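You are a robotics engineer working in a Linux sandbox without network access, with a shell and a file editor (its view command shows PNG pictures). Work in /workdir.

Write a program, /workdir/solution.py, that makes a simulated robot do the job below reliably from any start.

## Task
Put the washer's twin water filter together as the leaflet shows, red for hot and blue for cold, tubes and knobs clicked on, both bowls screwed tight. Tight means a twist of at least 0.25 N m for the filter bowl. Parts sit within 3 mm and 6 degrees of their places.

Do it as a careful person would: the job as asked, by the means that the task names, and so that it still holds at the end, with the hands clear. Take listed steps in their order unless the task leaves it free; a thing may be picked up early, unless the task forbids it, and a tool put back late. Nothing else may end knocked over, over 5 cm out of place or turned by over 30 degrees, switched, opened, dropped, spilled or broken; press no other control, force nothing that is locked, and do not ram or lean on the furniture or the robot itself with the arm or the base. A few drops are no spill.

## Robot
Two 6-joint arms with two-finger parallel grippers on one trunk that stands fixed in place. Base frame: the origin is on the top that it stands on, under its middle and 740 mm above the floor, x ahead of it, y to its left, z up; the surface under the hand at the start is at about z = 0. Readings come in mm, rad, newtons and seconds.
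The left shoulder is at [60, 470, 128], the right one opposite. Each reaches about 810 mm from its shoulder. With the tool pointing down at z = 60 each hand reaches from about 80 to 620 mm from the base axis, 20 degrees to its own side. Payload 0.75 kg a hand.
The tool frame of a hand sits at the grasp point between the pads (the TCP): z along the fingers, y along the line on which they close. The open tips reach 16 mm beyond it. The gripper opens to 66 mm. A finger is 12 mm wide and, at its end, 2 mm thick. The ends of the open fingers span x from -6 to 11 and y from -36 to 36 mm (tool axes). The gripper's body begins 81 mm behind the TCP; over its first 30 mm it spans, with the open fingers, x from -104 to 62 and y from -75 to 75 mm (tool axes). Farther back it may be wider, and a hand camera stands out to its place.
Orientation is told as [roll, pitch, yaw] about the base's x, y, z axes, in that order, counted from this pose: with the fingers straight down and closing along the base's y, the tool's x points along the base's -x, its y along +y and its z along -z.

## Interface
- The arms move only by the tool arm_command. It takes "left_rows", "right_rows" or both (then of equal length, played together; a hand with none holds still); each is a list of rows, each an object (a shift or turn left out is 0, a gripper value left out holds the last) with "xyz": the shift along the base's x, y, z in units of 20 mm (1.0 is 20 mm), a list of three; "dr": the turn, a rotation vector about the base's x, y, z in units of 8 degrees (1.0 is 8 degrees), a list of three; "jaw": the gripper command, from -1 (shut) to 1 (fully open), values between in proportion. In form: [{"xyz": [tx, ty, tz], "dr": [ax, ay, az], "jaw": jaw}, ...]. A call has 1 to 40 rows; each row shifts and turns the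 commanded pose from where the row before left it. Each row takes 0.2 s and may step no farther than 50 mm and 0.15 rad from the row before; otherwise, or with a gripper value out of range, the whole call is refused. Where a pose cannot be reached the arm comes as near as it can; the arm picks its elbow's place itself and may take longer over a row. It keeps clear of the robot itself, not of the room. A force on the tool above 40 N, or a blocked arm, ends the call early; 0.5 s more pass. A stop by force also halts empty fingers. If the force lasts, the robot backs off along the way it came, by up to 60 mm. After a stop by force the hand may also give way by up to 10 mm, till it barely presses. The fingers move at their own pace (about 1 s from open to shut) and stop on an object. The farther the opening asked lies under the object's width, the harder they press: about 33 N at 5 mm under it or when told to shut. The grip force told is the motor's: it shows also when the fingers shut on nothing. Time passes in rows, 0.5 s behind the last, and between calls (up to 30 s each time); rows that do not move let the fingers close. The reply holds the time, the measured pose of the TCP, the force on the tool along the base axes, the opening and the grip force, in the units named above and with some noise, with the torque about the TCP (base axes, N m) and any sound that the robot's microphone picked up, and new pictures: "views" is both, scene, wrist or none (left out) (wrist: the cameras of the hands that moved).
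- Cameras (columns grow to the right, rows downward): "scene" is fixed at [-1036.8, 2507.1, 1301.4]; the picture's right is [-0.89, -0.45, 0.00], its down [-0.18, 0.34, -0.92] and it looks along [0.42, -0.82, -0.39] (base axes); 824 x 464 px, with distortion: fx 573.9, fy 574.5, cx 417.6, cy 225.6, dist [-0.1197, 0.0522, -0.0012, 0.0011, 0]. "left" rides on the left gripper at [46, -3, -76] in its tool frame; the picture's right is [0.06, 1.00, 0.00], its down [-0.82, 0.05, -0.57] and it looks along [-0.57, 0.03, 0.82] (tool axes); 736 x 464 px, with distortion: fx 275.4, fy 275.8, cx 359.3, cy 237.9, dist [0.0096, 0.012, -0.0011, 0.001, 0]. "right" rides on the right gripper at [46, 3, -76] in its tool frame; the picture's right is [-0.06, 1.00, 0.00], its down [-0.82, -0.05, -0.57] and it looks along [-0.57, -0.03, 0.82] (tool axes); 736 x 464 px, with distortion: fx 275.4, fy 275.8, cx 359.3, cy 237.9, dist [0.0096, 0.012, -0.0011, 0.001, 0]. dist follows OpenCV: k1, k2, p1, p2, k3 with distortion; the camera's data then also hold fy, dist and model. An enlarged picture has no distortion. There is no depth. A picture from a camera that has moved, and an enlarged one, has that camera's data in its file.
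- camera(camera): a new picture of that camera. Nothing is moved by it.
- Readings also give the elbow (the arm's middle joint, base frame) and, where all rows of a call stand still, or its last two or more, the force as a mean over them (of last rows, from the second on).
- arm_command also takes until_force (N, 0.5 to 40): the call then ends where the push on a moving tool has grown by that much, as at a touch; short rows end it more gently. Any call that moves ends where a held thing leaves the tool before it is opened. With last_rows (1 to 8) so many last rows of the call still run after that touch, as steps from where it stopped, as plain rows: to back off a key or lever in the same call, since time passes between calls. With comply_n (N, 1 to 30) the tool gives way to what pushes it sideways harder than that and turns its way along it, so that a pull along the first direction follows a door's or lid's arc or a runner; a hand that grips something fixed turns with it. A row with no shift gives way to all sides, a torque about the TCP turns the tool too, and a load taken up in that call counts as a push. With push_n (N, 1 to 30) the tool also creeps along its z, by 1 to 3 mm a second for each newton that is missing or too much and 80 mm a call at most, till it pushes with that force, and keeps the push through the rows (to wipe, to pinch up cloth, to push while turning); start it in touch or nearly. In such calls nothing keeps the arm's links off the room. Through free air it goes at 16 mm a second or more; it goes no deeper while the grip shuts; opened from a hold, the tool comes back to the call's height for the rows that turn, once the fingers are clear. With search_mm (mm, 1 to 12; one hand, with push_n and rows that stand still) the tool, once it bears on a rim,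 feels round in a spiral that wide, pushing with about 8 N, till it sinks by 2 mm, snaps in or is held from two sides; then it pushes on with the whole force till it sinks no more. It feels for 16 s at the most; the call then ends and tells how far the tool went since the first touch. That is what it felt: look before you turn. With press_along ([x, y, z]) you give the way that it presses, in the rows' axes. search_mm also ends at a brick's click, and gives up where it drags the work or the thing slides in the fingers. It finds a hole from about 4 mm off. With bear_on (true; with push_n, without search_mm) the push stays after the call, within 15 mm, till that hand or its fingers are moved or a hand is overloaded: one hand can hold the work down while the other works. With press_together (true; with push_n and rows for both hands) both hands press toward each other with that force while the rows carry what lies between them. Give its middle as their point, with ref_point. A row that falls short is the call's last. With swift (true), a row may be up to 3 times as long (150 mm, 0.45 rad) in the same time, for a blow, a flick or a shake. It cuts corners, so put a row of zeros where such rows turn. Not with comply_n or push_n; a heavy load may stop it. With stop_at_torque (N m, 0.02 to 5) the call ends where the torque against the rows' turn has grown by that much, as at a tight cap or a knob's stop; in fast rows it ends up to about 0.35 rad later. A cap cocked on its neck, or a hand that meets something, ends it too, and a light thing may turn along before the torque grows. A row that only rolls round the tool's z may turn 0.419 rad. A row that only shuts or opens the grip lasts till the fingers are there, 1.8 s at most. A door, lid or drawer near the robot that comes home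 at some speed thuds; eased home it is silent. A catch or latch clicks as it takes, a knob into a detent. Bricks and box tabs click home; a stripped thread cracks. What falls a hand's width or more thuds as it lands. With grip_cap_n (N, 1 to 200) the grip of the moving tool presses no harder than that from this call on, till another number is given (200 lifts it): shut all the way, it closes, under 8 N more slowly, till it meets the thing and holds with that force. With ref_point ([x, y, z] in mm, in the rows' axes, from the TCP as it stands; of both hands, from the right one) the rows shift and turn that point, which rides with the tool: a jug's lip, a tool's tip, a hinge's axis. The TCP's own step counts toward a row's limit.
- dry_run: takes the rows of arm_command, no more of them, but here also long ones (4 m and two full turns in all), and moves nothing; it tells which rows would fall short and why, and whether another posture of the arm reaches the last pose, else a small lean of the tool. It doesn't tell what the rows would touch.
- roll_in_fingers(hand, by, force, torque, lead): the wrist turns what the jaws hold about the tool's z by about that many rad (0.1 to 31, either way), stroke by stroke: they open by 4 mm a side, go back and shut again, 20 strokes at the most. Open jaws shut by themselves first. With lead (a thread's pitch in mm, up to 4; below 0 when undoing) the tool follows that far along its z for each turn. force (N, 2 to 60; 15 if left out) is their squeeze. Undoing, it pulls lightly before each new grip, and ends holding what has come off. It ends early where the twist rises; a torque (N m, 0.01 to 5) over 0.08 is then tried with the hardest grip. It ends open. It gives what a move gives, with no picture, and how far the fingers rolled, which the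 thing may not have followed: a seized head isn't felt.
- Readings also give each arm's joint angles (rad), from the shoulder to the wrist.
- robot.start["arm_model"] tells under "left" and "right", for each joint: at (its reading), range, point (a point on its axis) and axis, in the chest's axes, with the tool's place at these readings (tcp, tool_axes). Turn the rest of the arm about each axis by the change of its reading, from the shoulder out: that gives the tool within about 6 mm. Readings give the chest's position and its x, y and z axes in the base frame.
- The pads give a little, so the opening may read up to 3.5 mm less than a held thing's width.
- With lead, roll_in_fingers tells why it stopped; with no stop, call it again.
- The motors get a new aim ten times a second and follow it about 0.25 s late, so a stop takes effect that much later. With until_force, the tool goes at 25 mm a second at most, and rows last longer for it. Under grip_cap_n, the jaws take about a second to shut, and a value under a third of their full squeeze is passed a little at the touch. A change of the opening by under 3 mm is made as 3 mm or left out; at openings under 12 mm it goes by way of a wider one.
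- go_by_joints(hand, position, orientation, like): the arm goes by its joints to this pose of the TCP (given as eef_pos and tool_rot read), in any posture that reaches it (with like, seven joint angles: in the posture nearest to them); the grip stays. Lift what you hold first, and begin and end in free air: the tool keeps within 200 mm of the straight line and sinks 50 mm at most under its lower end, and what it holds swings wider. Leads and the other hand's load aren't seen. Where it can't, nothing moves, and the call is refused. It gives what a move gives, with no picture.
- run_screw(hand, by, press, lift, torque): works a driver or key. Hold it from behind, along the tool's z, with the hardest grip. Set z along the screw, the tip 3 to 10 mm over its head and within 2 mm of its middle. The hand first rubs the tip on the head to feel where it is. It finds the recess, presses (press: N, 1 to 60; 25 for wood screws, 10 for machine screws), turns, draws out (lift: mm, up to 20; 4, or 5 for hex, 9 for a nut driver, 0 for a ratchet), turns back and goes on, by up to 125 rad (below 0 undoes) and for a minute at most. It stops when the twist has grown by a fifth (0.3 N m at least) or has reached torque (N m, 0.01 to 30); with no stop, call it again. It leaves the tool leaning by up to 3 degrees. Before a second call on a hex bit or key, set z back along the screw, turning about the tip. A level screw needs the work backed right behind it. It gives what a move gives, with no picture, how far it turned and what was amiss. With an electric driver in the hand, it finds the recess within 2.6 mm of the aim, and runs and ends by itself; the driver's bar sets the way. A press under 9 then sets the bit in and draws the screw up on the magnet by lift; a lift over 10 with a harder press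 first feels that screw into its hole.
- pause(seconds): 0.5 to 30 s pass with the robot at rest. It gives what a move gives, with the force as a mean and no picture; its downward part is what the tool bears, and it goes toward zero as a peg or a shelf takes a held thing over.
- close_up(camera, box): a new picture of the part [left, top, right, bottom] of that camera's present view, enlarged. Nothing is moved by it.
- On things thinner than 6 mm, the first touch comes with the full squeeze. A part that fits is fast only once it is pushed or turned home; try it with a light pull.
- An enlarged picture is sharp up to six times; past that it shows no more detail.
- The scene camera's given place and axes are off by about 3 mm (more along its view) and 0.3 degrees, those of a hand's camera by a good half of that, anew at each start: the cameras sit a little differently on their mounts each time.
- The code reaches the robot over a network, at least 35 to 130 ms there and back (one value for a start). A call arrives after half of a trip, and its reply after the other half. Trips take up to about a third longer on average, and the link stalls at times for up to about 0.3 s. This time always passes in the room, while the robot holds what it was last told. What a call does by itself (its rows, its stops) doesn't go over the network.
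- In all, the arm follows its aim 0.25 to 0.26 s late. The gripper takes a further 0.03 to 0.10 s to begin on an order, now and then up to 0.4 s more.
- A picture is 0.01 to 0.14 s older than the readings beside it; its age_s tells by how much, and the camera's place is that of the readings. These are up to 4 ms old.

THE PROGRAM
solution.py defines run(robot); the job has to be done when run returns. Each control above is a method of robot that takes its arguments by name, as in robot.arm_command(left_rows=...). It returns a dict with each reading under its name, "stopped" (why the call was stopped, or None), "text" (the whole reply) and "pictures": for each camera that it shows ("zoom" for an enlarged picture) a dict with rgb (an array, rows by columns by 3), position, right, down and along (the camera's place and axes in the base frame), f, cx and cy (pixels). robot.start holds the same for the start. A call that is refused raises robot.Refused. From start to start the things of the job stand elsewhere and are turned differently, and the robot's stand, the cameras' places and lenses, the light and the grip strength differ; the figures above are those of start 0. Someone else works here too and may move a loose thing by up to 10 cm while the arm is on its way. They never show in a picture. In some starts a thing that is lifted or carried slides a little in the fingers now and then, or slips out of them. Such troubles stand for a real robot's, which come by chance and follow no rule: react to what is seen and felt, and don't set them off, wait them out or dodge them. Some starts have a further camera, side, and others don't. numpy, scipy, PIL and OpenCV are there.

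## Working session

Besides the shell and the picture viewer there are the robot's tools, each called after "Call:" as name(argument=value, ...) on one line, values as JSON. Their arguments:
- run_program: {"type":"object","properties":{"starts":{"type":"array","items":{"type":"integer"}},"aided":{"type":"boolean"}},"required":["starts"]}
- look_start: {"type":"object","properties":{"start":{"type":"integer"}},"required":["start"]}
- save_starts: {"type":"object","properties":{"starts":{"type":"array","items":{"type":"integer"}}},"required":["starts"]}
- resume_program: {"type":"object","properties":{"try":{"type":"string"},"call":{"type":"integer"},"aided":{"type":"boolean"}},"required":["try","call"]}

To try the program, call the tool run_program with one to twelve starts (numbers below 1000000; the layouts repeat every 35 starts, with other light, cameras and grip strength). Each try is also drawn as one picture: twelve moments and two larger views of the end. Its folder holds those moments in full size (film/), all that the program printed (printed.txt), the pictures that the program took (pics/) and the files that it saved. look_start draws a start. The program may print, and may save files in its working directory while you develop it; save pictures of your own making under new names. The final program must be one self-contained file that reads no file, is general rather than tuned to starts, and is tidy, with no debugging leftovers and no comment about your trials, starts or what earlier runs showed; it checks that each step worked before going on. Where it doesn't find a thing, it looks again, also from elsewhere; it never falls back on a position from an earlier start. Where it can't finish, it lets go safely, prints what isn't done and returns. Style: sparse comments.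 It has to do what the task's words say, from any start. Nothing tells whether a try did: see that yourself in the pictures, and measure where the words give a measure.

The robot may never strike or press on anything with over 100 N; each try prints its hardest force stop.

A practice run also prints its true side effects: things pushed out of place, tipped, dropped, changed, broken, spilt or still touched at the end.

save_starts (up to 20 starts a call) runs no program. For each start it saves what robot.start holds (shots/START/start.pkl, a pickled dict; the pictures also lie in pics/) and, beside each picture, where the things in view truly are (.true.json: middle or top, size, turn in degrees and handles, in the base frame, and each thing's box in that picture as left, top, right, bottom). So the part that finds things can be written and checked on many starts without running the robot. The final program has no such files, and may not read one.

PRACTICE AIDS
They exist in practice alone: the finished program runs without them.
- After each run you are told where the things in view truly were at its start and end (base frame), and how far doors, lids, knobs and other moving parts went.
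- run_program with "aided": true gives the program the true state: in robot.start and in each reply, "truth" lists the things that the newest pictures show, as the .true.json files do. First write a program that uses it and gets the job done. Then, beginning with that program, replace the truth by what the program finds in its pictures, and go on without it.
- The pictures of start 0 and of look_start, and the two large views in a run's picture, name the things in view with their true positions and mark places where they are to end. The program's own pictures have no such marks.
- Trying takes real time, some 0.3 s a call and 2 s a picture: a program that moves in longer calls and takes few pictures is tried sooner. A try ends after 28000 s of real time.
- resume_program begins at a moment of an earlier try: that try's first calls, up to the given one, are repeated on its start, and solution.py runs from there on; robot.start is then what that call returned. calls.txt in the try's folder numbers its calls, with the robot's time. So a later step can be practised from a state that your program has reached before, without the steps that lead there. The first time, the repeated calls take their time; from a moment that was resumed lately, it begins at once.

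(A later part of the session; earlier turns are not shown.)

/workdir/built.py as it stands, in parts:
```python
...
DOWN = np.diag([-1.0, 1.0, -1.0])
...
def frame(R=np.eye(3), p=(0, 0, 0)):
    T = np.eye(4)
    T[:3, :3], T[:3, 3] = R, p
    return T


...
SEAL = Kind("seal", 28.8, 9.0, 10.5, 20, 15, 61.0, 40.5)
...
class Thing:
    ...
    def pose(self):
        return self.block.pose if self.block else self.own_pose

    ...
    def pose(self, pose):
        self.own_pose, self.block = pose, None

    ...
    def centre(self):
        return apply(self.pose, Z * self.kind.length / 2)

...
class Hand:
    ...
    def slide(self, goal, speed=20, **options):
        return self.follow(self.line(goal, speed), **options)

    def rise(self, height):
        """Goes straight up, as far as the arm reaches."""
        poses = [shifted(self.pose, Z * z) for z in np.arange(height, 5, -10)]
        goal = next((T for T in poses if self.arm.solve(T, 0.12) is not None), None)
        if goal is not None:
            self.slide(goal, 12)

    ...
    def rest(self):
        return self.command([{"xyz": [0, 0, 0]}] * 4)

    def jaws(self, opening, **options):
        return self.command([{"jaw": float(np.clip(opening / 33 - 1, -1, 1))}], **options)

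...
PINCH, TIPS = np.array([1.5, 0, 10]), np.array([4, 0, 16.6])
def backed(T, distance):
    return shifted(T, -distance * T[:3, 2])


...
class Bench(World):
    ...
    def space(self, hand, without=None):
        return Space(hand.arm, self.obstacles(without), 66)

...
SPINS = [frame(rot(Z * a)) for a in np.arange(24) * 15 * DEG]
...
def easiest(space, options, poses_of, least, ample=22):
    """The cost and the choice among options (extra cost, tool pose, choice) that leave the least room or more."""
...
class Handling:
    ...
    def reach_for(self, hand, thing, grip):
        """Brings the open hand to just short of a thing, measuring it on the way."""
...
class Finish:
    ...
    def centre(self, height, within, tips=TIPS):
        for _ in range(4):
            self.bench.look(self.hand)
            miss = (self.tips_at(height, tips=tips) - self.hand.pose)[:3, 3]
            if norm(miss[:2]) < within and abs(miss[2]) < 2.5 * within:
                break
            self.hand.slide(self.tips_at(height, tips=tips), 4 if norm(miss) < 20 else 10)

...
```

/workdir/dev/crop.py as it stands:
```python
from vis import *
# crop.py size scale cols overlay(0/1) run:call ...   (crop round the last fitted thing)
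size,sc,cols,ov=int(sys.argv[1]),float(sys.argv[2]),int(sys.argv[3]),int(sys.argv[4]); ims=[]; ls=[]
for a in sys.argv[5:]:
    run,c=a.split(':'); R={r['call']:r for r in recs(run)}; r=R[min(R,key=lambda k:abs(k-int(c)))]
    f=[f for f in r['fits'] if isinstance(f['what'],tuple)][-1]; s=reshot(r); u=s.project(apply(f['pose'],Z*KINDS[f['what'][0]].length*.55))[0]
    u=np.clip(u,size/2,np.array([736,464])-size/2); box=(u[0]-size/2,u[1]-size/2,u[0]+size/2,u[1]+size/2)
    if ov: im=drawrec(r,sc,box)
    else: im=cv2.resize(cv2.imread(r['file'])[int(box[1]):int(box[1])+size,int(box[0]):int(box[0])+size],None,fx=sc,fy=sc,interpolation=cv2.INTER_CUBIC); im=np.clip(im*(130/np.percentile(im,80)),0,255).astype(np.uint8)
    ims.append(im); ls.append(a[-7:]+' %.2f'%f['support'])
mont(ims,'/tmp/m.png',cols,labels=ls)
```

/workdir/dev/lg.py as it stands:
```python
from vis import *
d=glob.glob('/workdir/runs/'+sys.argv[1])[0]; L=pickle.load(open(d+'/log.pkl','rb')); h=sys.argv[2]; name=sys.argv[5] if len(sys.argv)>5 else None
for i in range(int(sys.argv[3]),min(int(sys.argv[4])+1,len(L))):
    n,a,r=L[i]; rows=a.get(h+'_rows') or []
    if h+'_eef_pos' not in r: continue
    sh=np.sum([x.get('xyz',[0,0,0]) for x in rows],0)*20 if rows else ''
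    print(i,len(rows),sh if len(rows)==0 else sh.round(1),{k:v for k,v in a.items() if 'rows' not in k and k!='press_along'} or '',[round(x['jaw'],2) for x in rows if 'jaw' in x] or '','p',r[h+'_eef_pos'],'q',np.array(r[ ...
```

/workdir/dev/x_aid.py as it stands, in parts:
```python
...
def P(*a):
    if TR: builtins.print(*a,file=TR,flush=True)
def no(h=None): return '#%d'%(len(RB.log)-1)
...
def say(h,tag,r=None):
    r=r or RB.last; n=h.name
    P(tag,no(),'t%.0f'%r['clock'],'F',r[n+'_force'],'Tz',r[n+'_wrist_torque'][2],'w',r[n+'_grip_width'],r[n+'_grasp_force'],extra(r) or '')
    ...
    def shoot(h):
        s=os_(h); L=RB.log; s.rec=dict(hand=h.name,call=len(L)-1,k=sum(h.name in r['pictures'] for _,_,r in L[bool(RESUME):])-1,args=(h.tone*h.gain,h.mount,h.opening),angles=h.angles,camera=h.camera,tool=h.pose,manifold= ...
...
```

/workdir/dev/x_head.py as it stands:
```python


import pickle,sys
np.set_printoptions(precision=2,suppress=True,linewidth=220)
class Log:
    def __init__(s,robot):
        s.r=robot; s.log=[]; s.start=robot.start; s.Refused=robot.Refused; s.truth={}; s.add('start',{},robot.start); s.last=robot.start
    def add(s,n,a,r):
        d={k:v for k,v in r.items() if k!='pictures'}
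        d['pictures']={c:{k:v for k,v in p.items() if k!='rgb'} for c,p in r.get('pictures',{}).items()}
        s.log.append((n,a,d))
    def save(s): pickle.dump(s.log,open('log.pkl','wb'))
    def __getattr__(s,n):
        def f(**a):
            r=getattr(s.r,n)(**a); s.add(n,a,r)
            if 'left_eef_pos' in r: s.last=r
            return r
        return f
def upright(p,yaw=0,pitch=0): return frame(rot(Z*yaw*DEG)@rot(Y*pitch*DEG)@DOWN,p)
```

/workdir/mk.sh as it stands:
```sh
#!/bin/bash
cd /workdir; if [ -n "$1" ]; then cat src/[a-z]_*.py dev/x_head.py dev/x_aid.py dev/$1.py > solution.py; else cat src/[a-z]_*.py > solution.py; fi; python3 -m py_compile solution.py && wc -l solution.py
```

Call:
run_program(starts=[99,93,100,76,92,90,98,83], aided=true)

```text
start 99: the program ran to its end; ended at 1214 s after 883 calls; force stops 0; side effects: none; picture: runs/024_start99/film.png
truly, at the start (base frame, mm): filter manifold middle [316.0, 65.0, 31.0], turned 72.0 degrees; bowl seal middle [126.0, 314.0, 5.0], turned 40.0 degrees; red cartridge middle [344.0, -243.0, 34.0], turned -92.0 degrees; bowl seal middle [276.0, -447.0, 5.0], turned 164.0 degrees; blue cartridge middle [120.0, 209.0, 34.0], turned 56.0 degrees; strainer tube middle [285.0, 359.0, 42.0], turned -70.0 degrees; filter bowl middle [478.0, 346.0, 28.0], turned -123.0 degrees; red valve knob middle [126.0, 55.0, 11.0], turned 168.0 degrees; strainer tube middle [399.0, -387.0, 42.0], turned -60.0 degrees; filter bowl middle [53.0, -259.0, 28.0], turned 178.0 degrees; blue valve knob middle [234.0, -198.0, 11.0], turned -147.0 degrees; leaflet middle [554.0, 41.0, 133.0], turned -85.0 degrees; holder block middle [399.0, -387.0, 11.0], turned -60.0 degrees; holder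 block middle [285.0, 359.0, 11.0], turned -70.0 degrees
truly, at the end (base frame, mm): filter manifold middle [316.0, 65.0, 31.0], turned 72.0 degrees; bowl seal middle [335.0, 120.0, 44.0], turned 14.0 degrees; red cartridge middle [299.0, 9.0, 74.0], turned -17.0 degrees; bowl seal middle [300.0, 9.0, 44.0], turned -93.0 degrees; blue cartridge middle [334.0, 120.0, 74.0], turned -6.0 degrees; strainer tube middle [334.0, 120.0, 82.0], turned 164.0 degrees; filter bowl middle [334.0, 120.0, 94.0], turned 87.0 degrees; red valve knob middle [277.0, -57.0, 57.0], turned 163.0 degrees; strainer tube middle [299.0, 9.0, 82.0], turned 35.0 degrees; filter bowl middle [299.0, 9.0, 94.0], turned -79.0 degrees; blue valve knob middle [355.0, 186.0, 57.0], turned -165.0 degrees; holder block middle [285.0, 361.0, 11.0], turned -70.0 degrees; holder block middle [399.0, -387.0, 11.0], turned -60.0 degrees
fitted 10 t1214 s s +settle_seal t t c c b b !out of reach#338 b b b !the bowl is not home#653 b !the bowl has slipped#681 b b !out of reach#764 b k k k

start 93: the program ran to its end; ended at 422 s after 245 calls; force stops 0; side effects: none; picture: runs/024_start93/film.png
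truly, at the start (base frame, mm): filter manifold middle [361.0, 5.0, 31.0], turned -84.0 degrees; bowl seal middle [144.0, 207.0, 5.0], turned -6.0 degrees; red cartridge middle [134.0, 27.0, 34.0], turned 180.0 degrees; bowl seal middle [234.0, -324.0, 5.0], turned -175.0 degrees; blue cartridge middle [218.0, 500.0, 34.0], turned 14.0 degrees; strainer tube middle [280.0, 363.0, 42.0], turned -80.0 degrees; filter bowl middle [500.0, 434.0, 28.0], turned -29.0 degrees; red valve knob middle [411.0, 316.0, 11.0], turned -138.0 degrees; strainer tube middle [445.0, -226.0, 42.0], turned -101.0 degrees; filter bowl middle [336.0, -317.0, 28.0], turned -79.0 degrees; blue valve knob middle [165.0, -248.0, 11.0], turned 147.0 degrees; holder block middle [280.0, 363.0, 11.0], turned -80.0 degrees; leaflet middle [576.0, 138.0, 133.0], turned -86.0 degrees; holder block middle [445.0, -226.0, 11.0], turned -101.0 degrees
truly, at the end (base frame, mm): filter manifold middle [361.0, 5.0, 31.0], turned -84.0 degrees; bowl seal middle [396.0, 0.0, 15.0], turned 47.0 degrees; red cartridge middle [134.0, 27.0, 34.0], turned 180.0 degrees; bowl seal middle [355.0, 63.0, 59.0], turned 4.0 degrees; blue cartridge middle [218.0, 500.0, 34.0], turned 14.0 degrees; strainer tube middle [280.0, 363.0, 42.0], turned -80.0 degrees; filter bowl middle [500.0, 434.0, 28.0], turned -29.0 degrees; red valve knob middle [411.0, 316.0, 11.0], turned -138.0 degrees; strainer tube middle [445.0, -226.0, 42.0], turned -101.0 degrees; filter bowl middle [336.0, -317.0, 28.0], turned -79.0 degrees; blue valve knob middle [165.0, -248.0, 11.0], turned 147.0 degrees; holder block middle [280.0, 363.0, 11.0], turned -80.0 degrees; holder block middle [445.0, -226.0, 11.0], turned -101.0 degrees
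Stopped: no seal within reach. Not done: seal (blue), tube (red), tube (blue), cartridge (red), cartridge (blue), bowl (red), bowl (blue), knob (red), knob (blue)
fitted 1 t422 s !stopped in row 11 (left hand): the held thing left the tool; the comma#49 s !the seal is not where it was#64 s s !no seal within reach#122 s !no seal within reach#136 s !no seal within reach#148 s !no seal within reach#160 s !no seal within reach#172 s !no seal within reach#184 s !no seal within reach#196 s !no seal within reach#208 s !no seal within reach#220 s !no seal within reach#232

start 100: the program ran to its end; ended at 1221 s after 721 calls; force stops 0; side effects: none; picture: runs/024_start100/film.png
truly, at the start (base frame, mm): filter manifold middle [264.0, 31.0, 31.0], turned -176.0 degrees; bowl seal middle [237.0, 255.0, 5.0], turned -169.0 degrees; red cartridge middle [368.0, -119.0, 34.0], turned -127.0 degrees; bowl seal middle [231.0, -132.0, 5.0], turned 118.0 degrees; blue cartridge middle [317.0, 207.0, 34.0], turned 84.0 degrees; strainer tube middle [367.0, 311.0, 42.0], turned -80.0 degrees; filter bowl middle [405.0, 175.0, 28.0], turned 17.0 degrees; red valve knob middle [435.0, 296.0, 11.0], turned 171.0 degrees; strainer tube middle [301.0, -242.0, 42.0], turned -86.0 degrees; filter bowl middle [302.0, -346.0, 28.0], turned 116.0 degrees; blue valve knob middle [393.0, -254.0, 11.0], turned 44.0 degrees; holder block middle [301.0, -242.0, 11.0], turned -86.0 degrees; holder block middle [367.0, 311.0, 11.0], turned -80.0 degrees; leaflet middle [620.0, 38.0, 133.0], turned -96.0 degrees
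truly, at the end (base frame, mm): filter manifold middle [264.0, 36.0, 31.0], turned -175.0 degrees; bowl seal middle [323.0, 41.0, 44.0], turned 112.0 degrees; red cartridge middle [321.0, 42.0, 74.0], turned 62.0 degrees; bowl seal middle [207.0, 31.0, 44.0], turned 12.0 degrees; blue cartridge middle [206.0, 31.0, 74.0], turned 87.0 degrees; strainer tube middle [322.0, 41.0, 82.0], turned -170.0 degrees; filter bowl middle [322.0, 41.0, 94.0], turned -79.0 degrees; red valve knob middle [392.0, 48.0, 57.0], turned 27.0 degrees; strainer tube middle [206.0, 30.0, 82.0], turned -164.0 degrees; filter bowl middle [206.0, 30.0, 94.0], turned 38.0 degrees; blue valve knob middle [137.0, 24.0, 57.0], turned 19.0 degrees; holder block middle [366.0, 311.0, 11.0], turned -80.0 degrees; holder block middle [299.0, -244.0, 11.0], turned -86.0 degrees
fitted 10 t1221 s s t t c c +search +search !the blue cartridge does not go down#243 c +search +search !the blue cartridge does not go down#275 c b b b !out of reach#401 b b b !the manifold is not where it was#470 b !the bowl has not stayed where it was put#491 b !out of reach#573 b k !the manifold is not where it was#634 k !the manifold is not where it was#654 k k

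start 76: the program ran to its end; ended at 1127 s after 681 calls; force stops 0; side effects: none; picture: runs/024_start76/film.png
truly, at the start (base frame, mm): filter manifold middle [283.0, -42.0, 31.0], turned 75.0 degrees; bowl seal middle [287.0, 189.0, 5.0], turned -132.0 degrees; red cartridge middle [431.0, -400.0, 34.0], turned 107.0 degrees; bowl seal middle [388.0, -283.0, 5.0], turned -31.0 degrees; blue cartridge middle [180.0, 344.0, 34.0], turned -144.0 degrees; strainer tube middle [405.0, 190.0, 42.0], turned -112.0 degrees; filter bowl middle [439.0, -92.0, 28.0], turned -165.0 degrees; red valve knob middle [478.0, 243.0, 11.0], turned -80.0 degrees; strainer tube middle [345.0, -403.0, 42.0], turned -60.0 degrees; filter bowl middle [278.0, -300.0, 28.0], turned 82.0 degrees; blue valve knob middle [305.0, -534.0, 11.0], turned 89.0 degrees; holder block middle [405.0, 190.0, 11.0], turned -112.0 degrees; holder block middle [345.0, -403.0, 11.0], turned -60.0 degrees
truly, at the end (base frame, mm): filter manifold middle [281.0, -51.0, 31.0], turned 76.0 degrees; bowl seal middle [295.0, 4.0, 44.0], turned 149.0 degrees; red cartridge middle [267.0, -107.0, 74.0], turned -143.0 degrees; bowl seal middle [267.0, -108.0, 44.0], turned 53.0 degrees; blue cartridge middle [295.0, 5.0, 74.0], turned 80.0 degrees; strainer tube middle [295.0, 5.0, 82.0], turned 148.0 degrees; filter bowl middle [295.0, 5.0, 94.0], turned -126.0 degrees; red valve knob middle [250.0, -175.0, 57.0], turned 147.0 degrees; strainer tube middle [267.0, -108.0, 82.0], turned 44.0 degrees; filter bowl middle [267.0, -108.0, 94.0], turned -125.0 degrees; blue valve knob middle [312.0, 73.0, 57.0], turned -170.0 degrees; holder block middle [345.0, -406.0, 11.0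], turned -61.0 degrees; holder block middle [404.0, 190.0, 11.0], turned -112.0 degrees
fitted 10 t1127 s s t t c +search +search !the red cartridge does not go down#203 c +search +search !the red cartridge has slipped#241 c c b b !out of reach#380 b b b b b b b k k k k

start 92: the program ran to its end; ended at 559 s after 322 calls; force stops 0; side effects: none; picture: runs/024_start92/film.png
truly, at the start (base frame, mm): filter manifold middle [223.0, 165.0, 31.0], turned 3.0 degrees; red cartridge middle [423.0, -441.0, 34.0], turned -20.0 degrees; bowl seal middle [51.0, -299.0, 5.0], turned 4.0 degrees; blue cartridge middle [515.0, 149.0, 34.0], turned 174.0 degrees; strainer tube middle [348.0, 311.0, 42.0], turned -64.0 degrees; filter bowl middle [404.0, -113.0, 28.0], turned -105.0 degrees; red valve knob middle [464.0, 329.0, 11.0], turned 146.0 degrees; strainer tube middle [482.0, -328.0, 42.0], turned -77.0 degrees; filter bowl middle [299.0, -330.0, 28.0], turned 175.0 degrees; holder block middle [482.0, -328.0, 11.0], turned -77.0 degrees; holder block middle [348.0, 311.0, 11.0], turned -64.0 degrees; leaflet middle [650.0, -109.0, 133.0], turned -86.0 degrees
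truly, at the end (base frame, mm): filter manifold middle [224.0, 168.0, 31.0], turned 2.0 degrees; bowl seal middle [227.0, 170.0, 29.0], turned -38.0 degrees; red cartridge middle [423.0, -441.0, 34.0], turned -20.0 degrees; bowl seal middle [165.0, 166.0, 56.0], turned 53.0 degrees; blue cartridge middle [515.0, 149.0, 34.0], turned 174.0 degrees; strainer tube middle [348.0, 311.0, 42.0], turned -64.0 degrees; filter bowl middle [404.0, -113.0, 28.0], turned -105.0 degrees; red valve knob middle [464.0, 329.0, 11.0], turned 146.0 degrees; strainer tube middle [482.0, -328.0, 42.0], turned -77.0 degrees; filter bowl middle [299.0, -330.0, 28.0], turned 175.0 degrees; blue valve knob middle [239.0, -433.0, 11.0], turned -53.0 degrees; holder block middle [348.0, 311.0, 11.0], turned -64.0 degrees; holder block middle [482.0, -328.0, 11.0], turned -77.0 degrees
Stopped: no seal within reach. Not done: seal (blue), tube (red), tube (blue), cartridge (red), cartridge (blue), bowl (red), bowl (blue), knob (red), knob (blue)
fitted 1 t558 s s +settle_seal +settle_seal +settle_seal !the seal is not home#132 s s !no seal within reach#200 s !no seal within reach#213 s !no seal within reach#225 s !no seal within reach#237 s !no seal within reach#249 s !no seal within reach#261 s !no seal within reach#273 s !no seal within reach#285 s !no seal within reach#297 s !no seal within reach#309

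start 90: the program ran to its end; ended at 590 s after 354 calls; force stops 0; side effects: none; picture: runs/024_start90/film.png
truly, at the start (base frame, mm): filter manifold middle [204.0, -10.0, 31.0], turned 63.0 degrees; bowl seal middle [229.0, 215.0, 5.0], turned -94.0 degrees; red cartridge middle [286.0, -222.0, 34.0], turned 4.0 degrees; bowl seal middle [409.0, 63.0, 5.0], turned 109.0 degrees; blue cartridge middle [120.0, 225.0, 34.0], turned -114.0 degrees; strainer tube middle [376.0, 413.0, 42.0], turned -80.0 degrees; filter bowl middle [534.0, 269.0, 28.0], turned -157.0 degrees; red valve knob middle [271.0, 362.0, 11.0], turned -104.0 degrees; strainer tube middle [397.0, -195.0, 42.0], turned -121.0 degrees; filter bowl middle [390.0, 215.0, 28.0], turned 77.0 degrees; blue valve knob middle [412.0, -354.0, 11.0], turned 139.0 degrees; holder block middle [397.0, -195.0, 11.0], turned -121.0 degrees; leaflet middle [630.0, -28.0, 133.0], turned -95.0 degrees; holder block middle [376.0, 413.0, 11.0], turned -80.0 degrees
truly, at the end (base frame, mm): filter manifold middle [204.0, -10.0, 31.0], turned 63.0 degrees; bowl seal middle [177.0, -62.0, 54.0], turned 70.0 degrees; red cartridge middle [286.0, -222.0, 34.0], turned 4.0 degrees; bowl seal middle [177.0, -62.0, 45.0], turned -70.0 degrees; blue cartridge middle [120.0, 225.0, 34.0], turned -114.0 degrees; strainer tube middle [376.0, 413.0, 42.0], turned -80.0 degrees; filter bowl middle [534.0, 269.0, 28.0], turned -157.0 degrees; red valve knob middle [271.0, 362.0, 11.0], turned -104.0 degrees; strainer tube middle [397.0, -195.0, 42.0], turned -121.0 degrees; filter bowl middle [390.0, 215.0, 28.0], turned 77.0 degrees; blue valve knob middle [412.0, -354.0, 11.0],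 turned 139.0 degrees; holder block middle [376.0, 413.0, 11.0], turned -80.0 degrees; holder block middle [397.0, -195.0, 11.0], turned -121.0 degrees
Stopped: no seal within reach. Not done: seal (red), seal (blue), tube (red), tube (blue), cartridge (red), cartridge (blue), bowl (red), bowl (blue), knob (red), knob (blue)
fitted 0 t590 s +settle_seal +settle_seal +settle_seal !the seal is not home#121 s !the seal has slipped#160 s +settle_seal +settle_seal +settle_seal !the seal is not home#255 s !no seal within reach#269 s !no seal within reach#281 s !no seal within reach#293 s !no seal within reach#305 s !no seal within reach#317 s !no seal within reach#329 s !no seal within reach#341

start 98: the program ran to its end; ended at 1768 s after 965 calls; force stops 1, the hardest at 40 N; side effects: none; picture: runs/024_start98/film.png
truly, at the start (base frame, mm): filter manifold middle [175.0, 50.0, 31.0], turned 95.0 degrees; bowl seal middle [281.0, 465.0, 5.0], turned -167.0 degrees; red cartridge middle [282.0, -205.0, 34.0], turned -9.0 degrees; bowl seal middle [404.0, 111.0, 5.0], turned 91.0 degrees; blue cartridge middle [311.0, 7.0, 34.0], turned -111.0 degrees; strainer tube middle [439.0, 349.0, 42.0], turned -69.0 degrees; filter bowl middle [152.0, 298.0, 28.0], turned 157.0 degrees; red valve knob middle [424.0, 271.0, 11.0], turned 60.0 degrees; strainer tube middle [377.0, -181.0, 42.0], turned -113.0 degrees; filter bowl middle [307.0, 170.0, 28.0], turned 160.0 degrees; blue valve knob middle [384.0, -7.0, 11.0], turned -108.0 degrees; holder block middle [377.0, -181.0, 11.0], turned -113.0 degrees; leaflet middle [576.0, 27.0, 133.0], turned -94.0 degrees; holder block middle [439.0, 349.0, 11.0], turned -69.0 degrees
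truly, at the end (base frame, mm): filter manifold middle [175.0, 49.0, 31.0], turned 95.0 degrees; bowl seal middle [167.0, 105.0, 59.0], turned 64.0 degrees; red cartridge middle [282.0, -205.0, 34.0], turned -9.0 degrees; bowl seal middle [181.0, -7.0, 45.0], turned -63.0 degrees; blue cartridge middle [311.0, 7.0, 34.0], turned -111.0 degrees; strainer tube middle [439.0, 349.0, 42.0], turned -69.0 degrees; filter bowl middle [152.0, 298.0, 28.0], turned 157.0 degrees; red valve knob middle [424.0, 271.0, 11.0], turned 60.0 degrees; strainer tube middle [377.0, -181.0, 42.0], turned -113.0 degrees; filter bowl middle [307.0, 170.0, 28.0], turned 160.0 degrees; blue valve knob middle [384.0, -7.0, 11.0], turned -108.0 degrees; holder block middle [439.0, 349.0, 11.0], turned -69.0 degrees; holder block middle [377.0, -181.0, 11.0], turned -113.0 degrees
Stopped: no seal within reach. Not done: seal (blue), tube (red), tube (blue), cartridge (red), cartridge (blue), bowl (red), bowl (blue), knob (red), knob (blue)
fitted 1 t1768 s s +settle_seal +settle_seal +settle_seal !the seal is not home#177 s !no seal within reach#263 s !no seal within reach#349 s !no seal within reach#435 s !no seal within reach#521 s !no seal within reach#607 s !no seal within reach#693 s !no seal within reach#779 s !no seal within reach#865 s !no seal within reach#951

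start 83: the program ran to its end; ended at 573 s after 338 calls; force stops 0; side effects: none; picture: runs/024_start83/film.png
truly, at the start (base frame, mm): filter manifold middle [255.0, -20.0, 31.0], turned -90.0 degrees; red cartridge middle [364.0, -59.0, 34.0], turned 83.0 degrees; bowl seal middle [290.0, -287.0, 5.0], turned 7.0 degrees; blue cartridge middle [248.0, 267.0, 34.0], turned -42.0 degrees; strainer tube middle [364.0, 344.0, 42.0], turned -98.0 degrees; filter bowl middle [23.0, 167.0, 28.0], turned 32.0 degrees; red valve knob middle [133.0, 196.0, 11.0], turned 77.0 degrees; strainer tube middle [215.0, -386.0, 42.0], turned -108.0 degrees; filter bowl middle [376.0, 100.0, 28.0], turned -156.0 degrees; blue valve knob middle [439.0, -303.0, 11.0], turned 149.0 degrees; leaflet middle [545.0, 86.0, 133.0], turned -91.0 degrees; holder block middle [364.0, 344.0, 11.0], turned -98.0 degrees; holder block middle [215.0, -386.0, 11.0], turned -108.0 degrees
truly, at the end (base frame, mm): filter manifold middle [255.0, -21.0, 31.0], turned -90.0 degrees; bowl seal middle [255.0, 38.0, 45.0], turned -167.0 degrees; red cartridge middle [364.0, -59.0, 34.0], turned 83.0 degrees; bowl seal middle [255.0, 38.0, 54.0], turned -93.0 degrees; blue cartridge middle [248.0, 267.0, 34.0], turned -42.0 degrees; strainer tube middle [364.0, 344.0, 42.0], turned -98.0 degrees; filter bowl middle [23.0, 167.0, 28.0], turned 32.0 degrees; red valve knob middle [133.0, 196.0, 11.0], turned 77.0 degrees; strainer tube middle [215.0, -386.0, 42.0], turned -108.0 degrees; filter bowl middle [376.0, 100.0, 28.0], turned -156.0 degrees; holder block middle [215.0, -386.0, 11.0], turned -108.0 degrees; holder block middle [364.0, 344.0, 11.0], turned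 -98.0 degrees
Stopped: no seal within reach. Not done: seal (red), seal (blue), tube (red), tube (blue), cartridge (red), cartridge (blue), bowl (red), bowl (blue), knob (red), knob (blue)
fitted 0 t573 s +settle_seal +settle_seal +settle_seal !the seal is not home#119 s +settle_seal +settle_seal +settle_seal !the seal is not home#227 s !no seal within reach#241 s !no seal within reach#253 s !no seal within reach#265 s !no seal within reach#277 s !no seal within reach#289 s !no seal within reach#301 s !no seal within reach#313 s !no seal within reach#325
```

```bash
cd /workdir; for s in 83 90 92 98 93; do echo "--- $s"; grep -v "sight\|press\|update" runs/024_start$s/trace.txt | cut -c1-150 | head -24; done
```

```text
--- 83
== seal red #37 t65
PICK #37 seal left [88. 58.  5.] tilt 0 grip 0
 load #48 0.99/101 [  3.49 -26.08  15.65] [-0.  0. -1.] w 3.3
  foot #50 [  0.35  -2.76 146.88] l 0.85 m 0.87/254 chi 2 [-54.9  -0.1 151.3] R[-55.   0. 151.]/7
  foot #52 [-1.89  2.15 71.23] l 0.87 m 0.83/159 chi 1 [-59.8  -2.4  75.7] R[-59.  -2.  75.]/7
  foot #54 [ 0.06 -1.89 67.36] l 0.81 m 0.86/166 chi 2 [-54.   -3.5  71.8] R[-54.  -3.  71.]/8
  foot #56 [-0.42 -0.42 67.32] l 0.78 m 0.84/165 chi 2 [-55.4  -4.   71.8] R[-55.  -4.  71.]/8
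  foot #58 [-0.77  0.49 59.78] l 0.69 m 0.84/148 chi 1 [-56.4  -4.3  64.2] R[-56.  -4.  64.]/6
  foot #60 [-3.64 -0.96 62.46] l 0.81 m 0.91/146 chi 4 [-56.7  -4.   66.9] R[-56.  -4.  65.]/3
  foot #62 [-3.34 -0.86 62.53] l 0.77 m 0.86/149 chi 0 [-56.8  -3.9  67. ] R[-56.  -4.  65.]/5
  foot #64 [-3.02 -0.75 62.86] l 0.74 m 0.88/148 chi 2 [-57.   -3.3  67.3] R[-56.  -3.  65.]/2
 inspect #70 seal 0.44/113 high 7.0 R[-55.  -1.  58.]/25
 settle_seal #70
 inspect #87 seal 0.73/133 high 10.9 R[-57.   0.  55.]/15
 settle_seal #87
 inspect #102 seal 0.82/116 high 8.3 R[-58.   0.  53.]/13
 settle_seal #102
 inspect #119 seal 0.79/106 high 7.7 R[-58.   0.  52.]/13
!! check #119 the seal is not home
RECOVER #119
== seal red #132 t215
PICK #132 seal right [ 281. -288.    5.] tilt 0 grip 0
 load #143 1.00/98 [  3.81 -26.01  15.88] [ 0.01  0.   -1.  ] w 4.2
  foot #145 [ -0.81   0.06 138.84] l 0.75 m 0.90/336 chi 9 [-57.8  -1.3 143.3] R[-57.  -2. 143.]/7
--- 90
== seal red #37 t64
PICK #37 seal left [410.  64.   5.] tilt 0 grip 0
 load #48 1.00/100 [  3.12 -26.19  13.18] [ 0.    0.01 -1.  ] w 4.2
  foot #50 [ -4.09  20.06 152.87] l 0.88 m 0.85/372 chi 3 [-41.4  12.1 157.3] R[-42.1  12.2 156. ]/8
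  foot #52 [ 0.94  3.32 70.73] l 0.76 m 0.73/247 chi 3 [-54.    0.4  75.2] R[-54.1   0.5  75. ]/8
  foot #54 [-0.71 -0.58 67.5 ] l 0.69 m 0.73/242 chi 2 [-54.9  -0.9  72. ] R[-54.6  -0.9  71. ]/9
  foot #56 [-0.23 -0.38 59.26] l 0.59 m 0.72/231 chi 1 [-54.5  -1.2  63.7] R[-54.6  -0.9  63. ]/8
  foot #58 [ 1.63  0.68 58.74] l 0.46 m 0.72/228 chi 1 [-56.1  -1.4  63.2] R[-56.3  -1.8  63. ]/8
  foot #60 [ 0.6  -0.87 57.84] l 0.39 m 0.74/219 chi 1 [-57.9  -1.1  62.3] R[-57.7  -1.3  62. ]/8
 inspect #66 seal 0.59/111 high 9.8 R[-56.3  -4.   59. ]/29
 settle_seal #66
 inspect #85 seal 0.70/145 high 13.6 R[-57.2  -2.2  58. ]/23
 settle_seal #85
 inspect #104 seal 0.65/141 high 13.2 R[-58.6  -1.8  58. ]/21
 settle_seal #104
 inspect #121 seal 0.67/145 high 13.4 R[-58.6  -1.8  58. ]/20
!! check #121 the seal is not home
RECOVER #121
== seal red #135 t217
PICK #135 seal left [229. 212.   4.] tilt 0 grip 0
 load #146 1.00/100 [  2.83 -26.12  14.66] [ 0.01  0.   -1.  ] w 3.6
  foot #148 [ -1.93  17.7  140.58] l 0.74 m 0.71/143 chi 2 [-43.    8.8 145. ] R[-43.4   8.2 145. ]/9
  foot #150 [-0.54  1.24 72.31] l 0.46 m 0.75/165 chi 3 [-57.    0.4  76.8] R[-57.2   0.   77. ]/8
  foot #152 [-2.65  0.48 68.93] l 0.41 m 0.76/170 chi 4 [-58.2  -1.5  73.4] R[-57.7  -1.3  73. ]/8
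--- 92
== seal red #37 t67
PICK #37 seal right [  54. -301.    5.] tilt 0 grip 0
 load #47 0.98/103 [ 3.71 26.13 16.39] [ 0.    0.01 -1.  ] w 4.4
SET #47 [160.   0.   0.] 1.0
 load #49 0.99/102 [ 3.66 26.12 16.42] [ 0.    0.01 -1.  ] w 4.4
== seal red #56 t117
PICK #56 seal left [162.  -4.   6.] tilt 1 grip 0
 load #69 1.00/99 [  3.27 -26.2   13.46] [ 0.02  0.01 -1.  ] w 4.4
  foot #71 [ -0.63   0.05 157.29] l 0.88 m 0.76/298 chi 8 [-58.3  -0.6 161.7] R[-58.   1. 161.]/9
  foot #73 [-0.47  3.16 68.9 ] l 0.46 m 0.76/187 chi 5 [-57.9   2.7  73.4] R[-57.9   3.   73. ]/8
  foot #75 [ 2.12 -0.17 67.39] l 0.47 m 0.75/185 chi 2 [-53.3  -3.5  71.8] R[-53.2  -3.2  72. ]/8
  foot #77 [ 0.84  0.26 67.21] l 0.41 m 0.76/187 chi 1 [-54.5  -3.   71.7] R[-54.2  -2.2  71. ]/8
  foot #79 [-0.4   0.77 58.93] l 0.49 m 0.76/179 chi 1 [-55.7  -2.4  63.4] R[-55.2  -2.1  63. ]/8
  foot #81 [-1.07  0.49 59.22] l 0.42 m 0.78/180 chi 1 [-58.7   0.1  63.7] R[-58.1   0.   64. ]/7
 inspect #87 seal 0.61/124 high 11.8 R[-59.1  -2.9  58. ]/24
 settle_seal #87
 inspect #102 seal 0.59/132 high 13.3 R[-60.1  -0.9  58. ]/21
 settle_seal #102
 inspect #117 seal 0.64/122 high 11.2 R[-59.    0.1  56. ]/13
 settle_seal #117
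 inspect #132 seal 0.69/115 high 11.2 R[-59.    0.1  56. ]/13
!! check #132 the seal is not home
RECOVER #132
== seal red #145 t258
--- 98
== seal red #37 t66
PICK #37 seal left [405. 111.   5.] tilt 0 grip 0
 load #48 1.00/95 [ 3.78 26.04 14.97] [-0.  0. -1.] w 3.8
  foot #50 [  1.46  -1.4  161.26] l 0.86 m 0.77/363 chi 1 [-60.2  -1.1 165.7] R[-61.3  -0.7 165. ]/9
  foot #52 [-1.18  2.54 63.74] l 0.62 m 0.68/240 chi 1 [-55.8   1.1  68.2] R[-56.1   0.9  67. ]/4
  foot #54 [-0.97  0.09 64.1 ] l 0.63 m 0.69/246 chi 1 [-61.3   3.3  68.5] R[-61.9   3.4  68. ]/9
  foot #56 [-0.93 -0.3  64.48] l 0.63 m 0.69/245 chi 3 [-61.7   3.2  68.9] R[-61.9   3.4  69. ]/8
  foot #58 [-0.46 -0.28 66.3 ] l 0.64 m 0.69/248 chi 0 [-61.7   2.7  70.8] R[-62.    2.4  70. ]/8
  foot #60 [ 0.4   0.96 59.94] l 0.56 m 0.71/228 chi 1 [-60.5   1.8  64.4] R[-61.1   1.3  64. ]/8
  foot #62 [ 0.79  1.1  57.38] l 0.51 m 0.71/222 chi 1 [-57.5  -0.5  61.8] R[-58.3  -0.9  61. ]/8
 inspect #68 seal 0.65/115 high 3.1 R[-57.3  -1.   45. ]/0
== seal blue #70 t129
PICK #70 seal left [283. 467.   5.] tilt 0 grip 0
 load #80 0.98/94 [  3.41 -26.02  14.77] [-0.01 -0.01 -1.  ] w 3.2
  foot #82 [  2.64   4.   143.72] l 0.80 m 0.66/210 chi 1 [ 62.1  -2.5 148.2] R[ 62.   -2.4 148. ]/6
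  foot #84 [-0.61  1.54 71.82] l 0.76 m 0.71/180 chi 0 [60.   1.  76.3] R[59.3  0.8 76. ]/8
  foot #86 [ 0.09 -0.21 67.33] l 0.77 m 0.73/173 chi 1 [60.6  3.  71.8] R[59.5  2.8 71. ]/8
  foot #88 [ 0.52  0.11 60.63] l 0.78 m 0.71/165 chi 1 [60.8  2.5 65.1] R[60.5  2.7 64. ]/6
  foot #90 [ 0.94  0.1  62.39] l 0.74 m 0.74/168 chi 2 [60.7  2.1 66.9] R[60.5  2.7 64. ]/5
  foot #92 [ 0.81 -0.01 61.68] l 0.72 m 0.74/172 chi 2 [60.7  2.3 66.1] R[60.5  2.7 64. ]/6
  foot #94 [ 0.96 -0.16 61.59] l 0.71 m 0.73/174 chi 1 [60.5  2.2 66. ] R[60.5  2.7 64. ]/6
  foot #96 [ 0.94 -0.63 61.57] l 0.61 m 0.74/174 chi 1 [60.   2.2 66. ] R[60.5  2.7 64. ]/5
  foot #98 [ 0.79 -0.57 63.04] l 0.73 m 0.71/176 chi 0 [59.8  2.1 67.5] R[60.4  1.7 66. ]/0
  foot #101 [-1.32 -0.17 52.17] l 0.48 m 0.74/169 chi 1 [60.6 -0.6 55.2] R[58.3  0.9 59. ]/12
--- 93
== seal red #37 t65
PICK #37 seal left [145. 208.   5.] tilt 0 grip 0
 load #48 0.99/93 [ 3.19 25.95 14.51] [ 0.    0.01 -1.  ] w 3.7
!! follow #49 stopped in row 11 (left hand): the held thing left the tool; the commanded pose is now the measured one
RECOVER #49
== seal red #61 t122
PICK #61 seal right [ 239. -323.    5.] tilt 0 grip 15
!! pick #64 the seal is not where it was
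RECOVER #64
== seal red #77 t153
PICK #77 seal right [ 239. -325.    6.] tilt 0 grip 15
 load #87 1.00/98 [  2.24 -26.19  18.56] [ 0.25 -0.02 -0.97] w 4.1
  foot #89 [-19.81 -33.47 138.21] l 0.82 m 0.83/199 chi 3 [-27.3 -24.  142.7] 
  foot #91 [ 0.84  0.86 72.06] l 0.89 m 0.76/211 chi 5 [-58.9   0.3  76.5] 
  foot #93 [-1.48 -0.24 62.2 ] l 0.79 m 0.78/179 chi 3 [-58.9  -5.5  66.7] R[-57.9  -6.   65. ]/6
  foot #95 [-2.18 -0.31 64.62] l 0.80 m 0.79/185 chi 4 [-58.9  -6.2  69.1] R[-57.9  -6.   68. ]/6
  foot #97 [ 2.14  1.18 65.62] l 0.91 m 0.76/189 chi 1 [-59.9  -1.8  70.1] R[-59.5  -1.8  69. ]/7
  foot #99 [-0.31  0.42 65.89] l 0.82 m 0.77/187 chi 3 [-59.4  -4.3  70.3] R[-58.8  -4.9  69. ]/6
  foot #101 [-0.97 -0.4  62.86] l 0.79 m 0.76/177 chi 2 [-58.6  -4.9  67.3] R[-57.8  -5.   65. ]/2
  foot #103 [-0.46 -0.49 62.83] l 0.80 m 0.79/176 chi 1 [-58.5  -4.4  67.3] R[-57.7  -4.   65. ]/3
  foot #105 [ 0.05 -0.49 63.91] l 0.81 m 0.77/185 chi 2 [-58.3  -3.8  68.4] R[-57.7  -4.   66. ]/0
  foot #107 [ 2.64 -0.29 57.17] l 0.71 m 0.78/196 chi 0 [-58.5  -1.6  61.6] R[-57.5  -2.   60. ]/10
  foot #109 [ 2.44 -0.43 57.32] l 0.71 m 0.78/195 chi 4 [-58.4  -1.8  61.8] R[-57.5  -2.   60. ]/10
  foot #111 [-0.92  0.37 56.94] l 0.64 m 0.79/187 chi 0 [-58.6  -1.4  61.4] R[-58.5  -1.9  60. ]/9
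```

```bash
cd /workdir/dev && python3 crop.py 200 1.9 4 1 024_start83:70 024_start83:87 024_start83:102 024_start83:119 024_start90:66 024_start90:85 024_start92:87 024_start92:132 024_start90:56 024_start90:60 024_start92:81 024_start98:62; python3 lg.py 024_start90 left 60 85 seal | cut -c1-230
```

```text
60 1 [0 0 0] {'views': 'wrist'}  p [157.3, -86.1, 76.1] q [ 1.38  0.74  0.95  0.06  1.35 -2.48] F [-0.9, 12.8, 0.7] w 4.2  [([229, 215, 5], 0), ([179, -62, 62], 8)]
61 4 [-3.5  0.6 -9.4]   p [157.2, -86.2, 76.1] q [ 1.38  0.74  0.95  0.06  1.35 -2.48] F [0.1, 5.9, 14.1] w 4.2  
62 1 [0 0 0] {'grip_cap_n': 200} [-0.58] p [153.7, -89.7, 77.0] q [ 1.38  0.74  0.95  0.07  1.33 -2.48] F [1.3, -1.7, 14.1] w 14.4  
63 3 [ 2.3 -2.2 49.5]   p [160.2, -85.8, 97.7] q [ 1.37  0.74  0.88  0.05  1.43 -2.47] F [0.4, 6.5, -5.0] w 14.6  
64 1 [0 0 0]  [1.0] p [150.2, -89.0, 100.4] q [ 1.39  0.74  0.87  0.05  1.43 -2.47] F [0.5, 0.3, -3.6] w 65.9  
65 3 [25.4 26.6 -0.5]   p [174.6, -67.1, 102.8] q [ 1.38  0.72  0.9  -0.05  1.49 -2.47] F [2.7, -11.5, -1.0] w 65.9  
66 1 [0 0 0] {'views': 'wrist'}  p [174.8, -66.9, 103.0] q [ 1.38  0.72  0.9  -0.05  1.49 -2.47] F [1.9, -11.4, 0.3] w 65.9  [([229, 215, 5], 0), ([182, -62, 59], 29)]
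67 1 [0 0 0]  [-1.0] p [175.8, -65.0, 103.4] q [ 1.38  0.71  0.9  -0.05  1.49 -2.47] F [1.3, -12.0, 0.3] w 0.0  
68 2 [ -4.7  -3.8 -17. ]   p [172.8, -67.4, 85.6] q [ 1.38  0.71  0.96 -0.05  1.42 -2.46] F [3.0, -13.4, 0.5] w 0.0  
69 1 [0 0 0] {'views': 'wrist'}  p [172.8, -67.5, 85.7] q [ 1.38  0.71  0.97 -0.05  1.41 -2.46] F [2.9, -12.7, 0.3] w 0.0  [([229, 215, 5], 0), ([182, -62, 59], 29)]
70 2 [ -2.3   1.3 -20.4]   p [170.9, -66.9, 81.0] q [ 1.39  0.71  0.98 -0.05  1.4  -2.47] F [0.1, -3.0, 1.7] w 0.0  
71 6 [-14.7 -19.5   4.1]   p [163.0, -82.1, 81.8] q [ 1.4   0.78  0.84 -0.04  1.47 -2.43] F [-1.3, 12.8, -2.1] w 0.0  
72 25 [-1.1 -1.1 -1.1]   p [159.2, -83.7, 80.0] q [ 1.42  0.78  0.86 -0.06  1.46 -2.43] F [-0.4, 13.0, -1.7] w 0.0  
73 4 [12.8 17.5 18.4]   p [165.4, -70.1, 86.9] q [ 1.4   0.72  0.94 -0.05  1.43 -2.46] F [2.2, -14.3, 0.7] w 0.0  
74 1 [0 0 0]  [0.55] p [164.9, -69.9, 86.9] q [ 1.4   0.72  0.95 -0.04  1.43 -2.46] F [1.9, -13.1, 0.1] w 51.5  
75 1 [0 0 0] {'views': 'wrist'}  p [165.0, -69.8, 87.1] q [ 1.4   0.72  0.95 -0.04  1.43 -2.46] F [0.9, -12.4, 0.5] w 51.5  [([229, 215, 5], 0), ([179, -62, 58], 20)]
76 2 [7.  2.3 1.1]   p [170.8, -68.3, 87.5] q [ 1.38  0.72  0.95 -0.05  1.43 -2.47] F [1.8, -7.3, -1.1] w 51.5  
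77 1 [0 0 0] {'views': 'wrist'}  p [170.8, -68.2, 87.6] q [ 1.38  0.72  0.95 -0.05  1.43 -2.47] F [0.6, -7.4, -1.2] w 51.5  [([229, 215, 5], 0), ([179, -62, 58], 20)]
78 1 [0.8 0.7 0.7]   p [172.4, -67.0, 88.5] q [ 1.38  0.71  0.95 -0.05  1.43 -2.46] F [2.0, -4.5, -1.9] w 51.5  
79 1 [0 0 0] {'views': 'wrist'}  p [172.5, -66.5, 88.7] q [ 1.38  0.71  0.95 -0.05  1.44 -2.46] F [0.3, -2.7, -2.0] w 51.5  [([229, 215, 5], 0), ([179, -62, 58], 20)]
80 3 [ -2.2   0.7 -24.5]   p [172.0, -67.2, 82.4] q [ 1.38  0.71  0.97 -0.05  1.41 -2.46] F [0.5, -2.1, 5.9] w 51.1  
81 4 [0 0 0] {'push_n': 4}  p [171.7, -68.0, 77.7] q [ 1.38  0.71  0.99 -0.05  1.39 -2.46] F [0.1, -3.5, 5.8] w 51.7  
82 3 [ 0.3 -1.1 37.2]   p [171.2, -66.1, 96.1] q [ 1.38  0.72  0.92 -0.05  1.47 -2.47] F [-0.5, 3.8, -4.3] w 51.5  
83 1 [0 0 0]  [1.0] p [171.5, -66.8, 96.3] q [ 1.38  0.71  0.92 -0.05  1.47 -2.47] F [2.2, -9.4, 0.7] w 65.9  
84 1 [1.2 1.  6.2]   p [171.3, -64.4, 98.0] q [ 1.38  0.71  0.92 -0.05  1.49 -2.46] F [-0.1, 0.6, -3.4] w 65.9  
85 1 [0 0 0] {'views': 'wrist'}  p [171.3, -64.5, 98.5] q [ 1.38  0.71  0.92 -0.05  1.49 -2.46] F [-0.4, 0.2, -3.4] w 65.9  [([229, 215, 5], 0), ([180, -62, 58], 23)]
```

View /tmp/m.png

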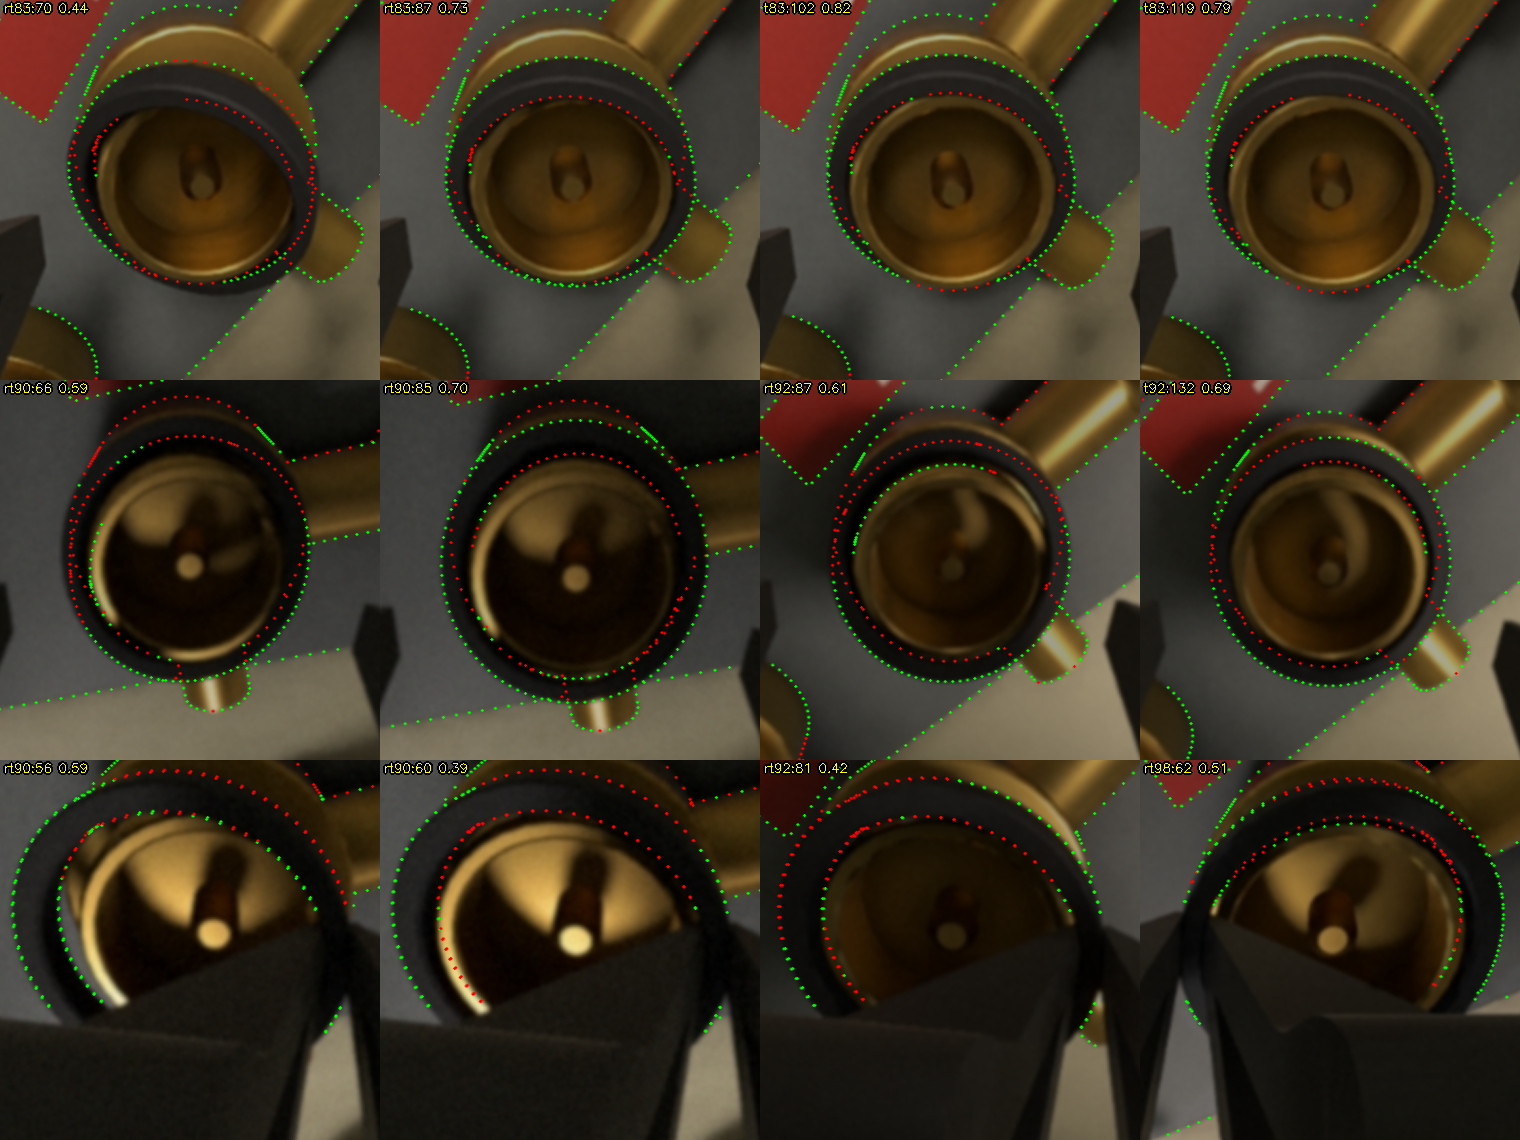

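```bash
cd /workdir && ls runs/024_start83/ | head -8 && cat > dev/e12.py <<'E'
RESUME='/workdir/runs/024_start83/ck37.pkl'
def go(job):
    b=job.bench; h=b.hands[1]; th=min((t for t in b.loose if t.kind is SEAL),key=lambda t:t.centre[1])
    g0=frame(DOWN,(0,0,7))@frame(p=-PINCH)
    c,grip=easiest(b.space(h,th),[(0,th.pose@s@g0,s@g0) for s in SPINS],approach,-5)
    job.reach_for(h,th,grip); h.slide(backed(th.pose@grip,10),10); h.slide(th.pose@grip,5)
    for cap in (1,2,4,8):
        r=h.jaws(0,grip_cap_n=cap); r=h.rest(); say(h,'cap %s'%cap); h.shoot(); P(no(),[ (t['centre'],t['size'],t['tilt']) for t in RB.last['truth'] if 'seal' in t['name']])
        if cap==1:
            h.rise(20); h.shoot(); say(h,'up'); P(no(),[ (t['centre'],t['size'],t['tilt']) for t in RB.last['truth'] if 'seal' in t['name']])
E
./mk.sh e12
```

```text
calls.txt
ck132.pkl
ck241.pkl
ck253.pkl
ck265.pkl
ck277.pkl
ck289.pkl
ck301.pkl
1962 solution.py
```

Call:
resume_program(try="024_start83", call=37, aided=true)

```text
start 83: the program ran to its end; ended at 89 s after 20 calls; force stops 0; side effects: none; picture: runs/025_start83/film.png
truly, at the start (base frame, mm): filter manifold middle [255.0, -20.0, 31.0], turned -90.0 degrees; red cartridge middle [364.0, -59.0, 34.0], turned 83.0 degrees; bowl seal middle [290.0, -287.0, 5.0], turned 7.0 degrees; blue cartridge middle [248.0, 267.0, 34.0], turned -42.0 degrees; strainer tube middle [364.0, 344.0, 42.0], turned -98.0 degrees; filter bowl middle [23.0, 167.0, 28.0], turned 32.0 degrees; red valve knob middle [133.0, 196.0, 11.0], turned 77.0 degrees; strainer tube middle [215.0, -386.0, 42.0], turned -108.0 degrees; filter bowl middle [376.0, 100.0, 28.0], turned -156.0 degrees; blue valve knob middle [439.0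, -303.0, 11.0], turned 149.0 degrees; leaflet middle [545.0, 86.0, 133.0], turned -91.0 degrees; holder block middle [364.0, 344.0, 11.0], turned -98.0 degrees; holder block middle [215.0, -386.0, 11.0], turned -108.0 degrees
truly, at the end (base frame, mm): filter manifold middle [255.0, -20.0, 31.0], turned -90.0 degrees; red cartridge middle [364.0, -59.0, 34.0], turned 83.0 degrees; bowl seal middle [292.0, -288.0, 5.0], turned 13.0 degrees; blue cartridge middle [248.0, 267.0, 34.0], turned -42.0 degrees; strainer tube middle [364.0, 344.0, 42.0], turned -98.0 degrees; filter bowl middle [23.0, 167.0, 28.0], turned 32.0 degrees; red valve knob middle [133.0, 196.0, 11.0], turned 77.0 degrees; strainer tube middle [215.0, -386.0, 42.0], turned -108.0 degrees; filter bowl middle [376.0, 100.0, 28.0], turned -156.0 degrees; blue valve knob middle [439.0, -303.0, 11.0], turned 149.0 degrees; holder block middle [215.0, -386.0, 11.0], turned -108.0 degrees; holder block middle [364.0, 344.0, 11.0], turned -98.0 degrees; leaflet middle [545.0, 86.0, 133.0], turned -91.0 degrees
fitted 0 t89
```

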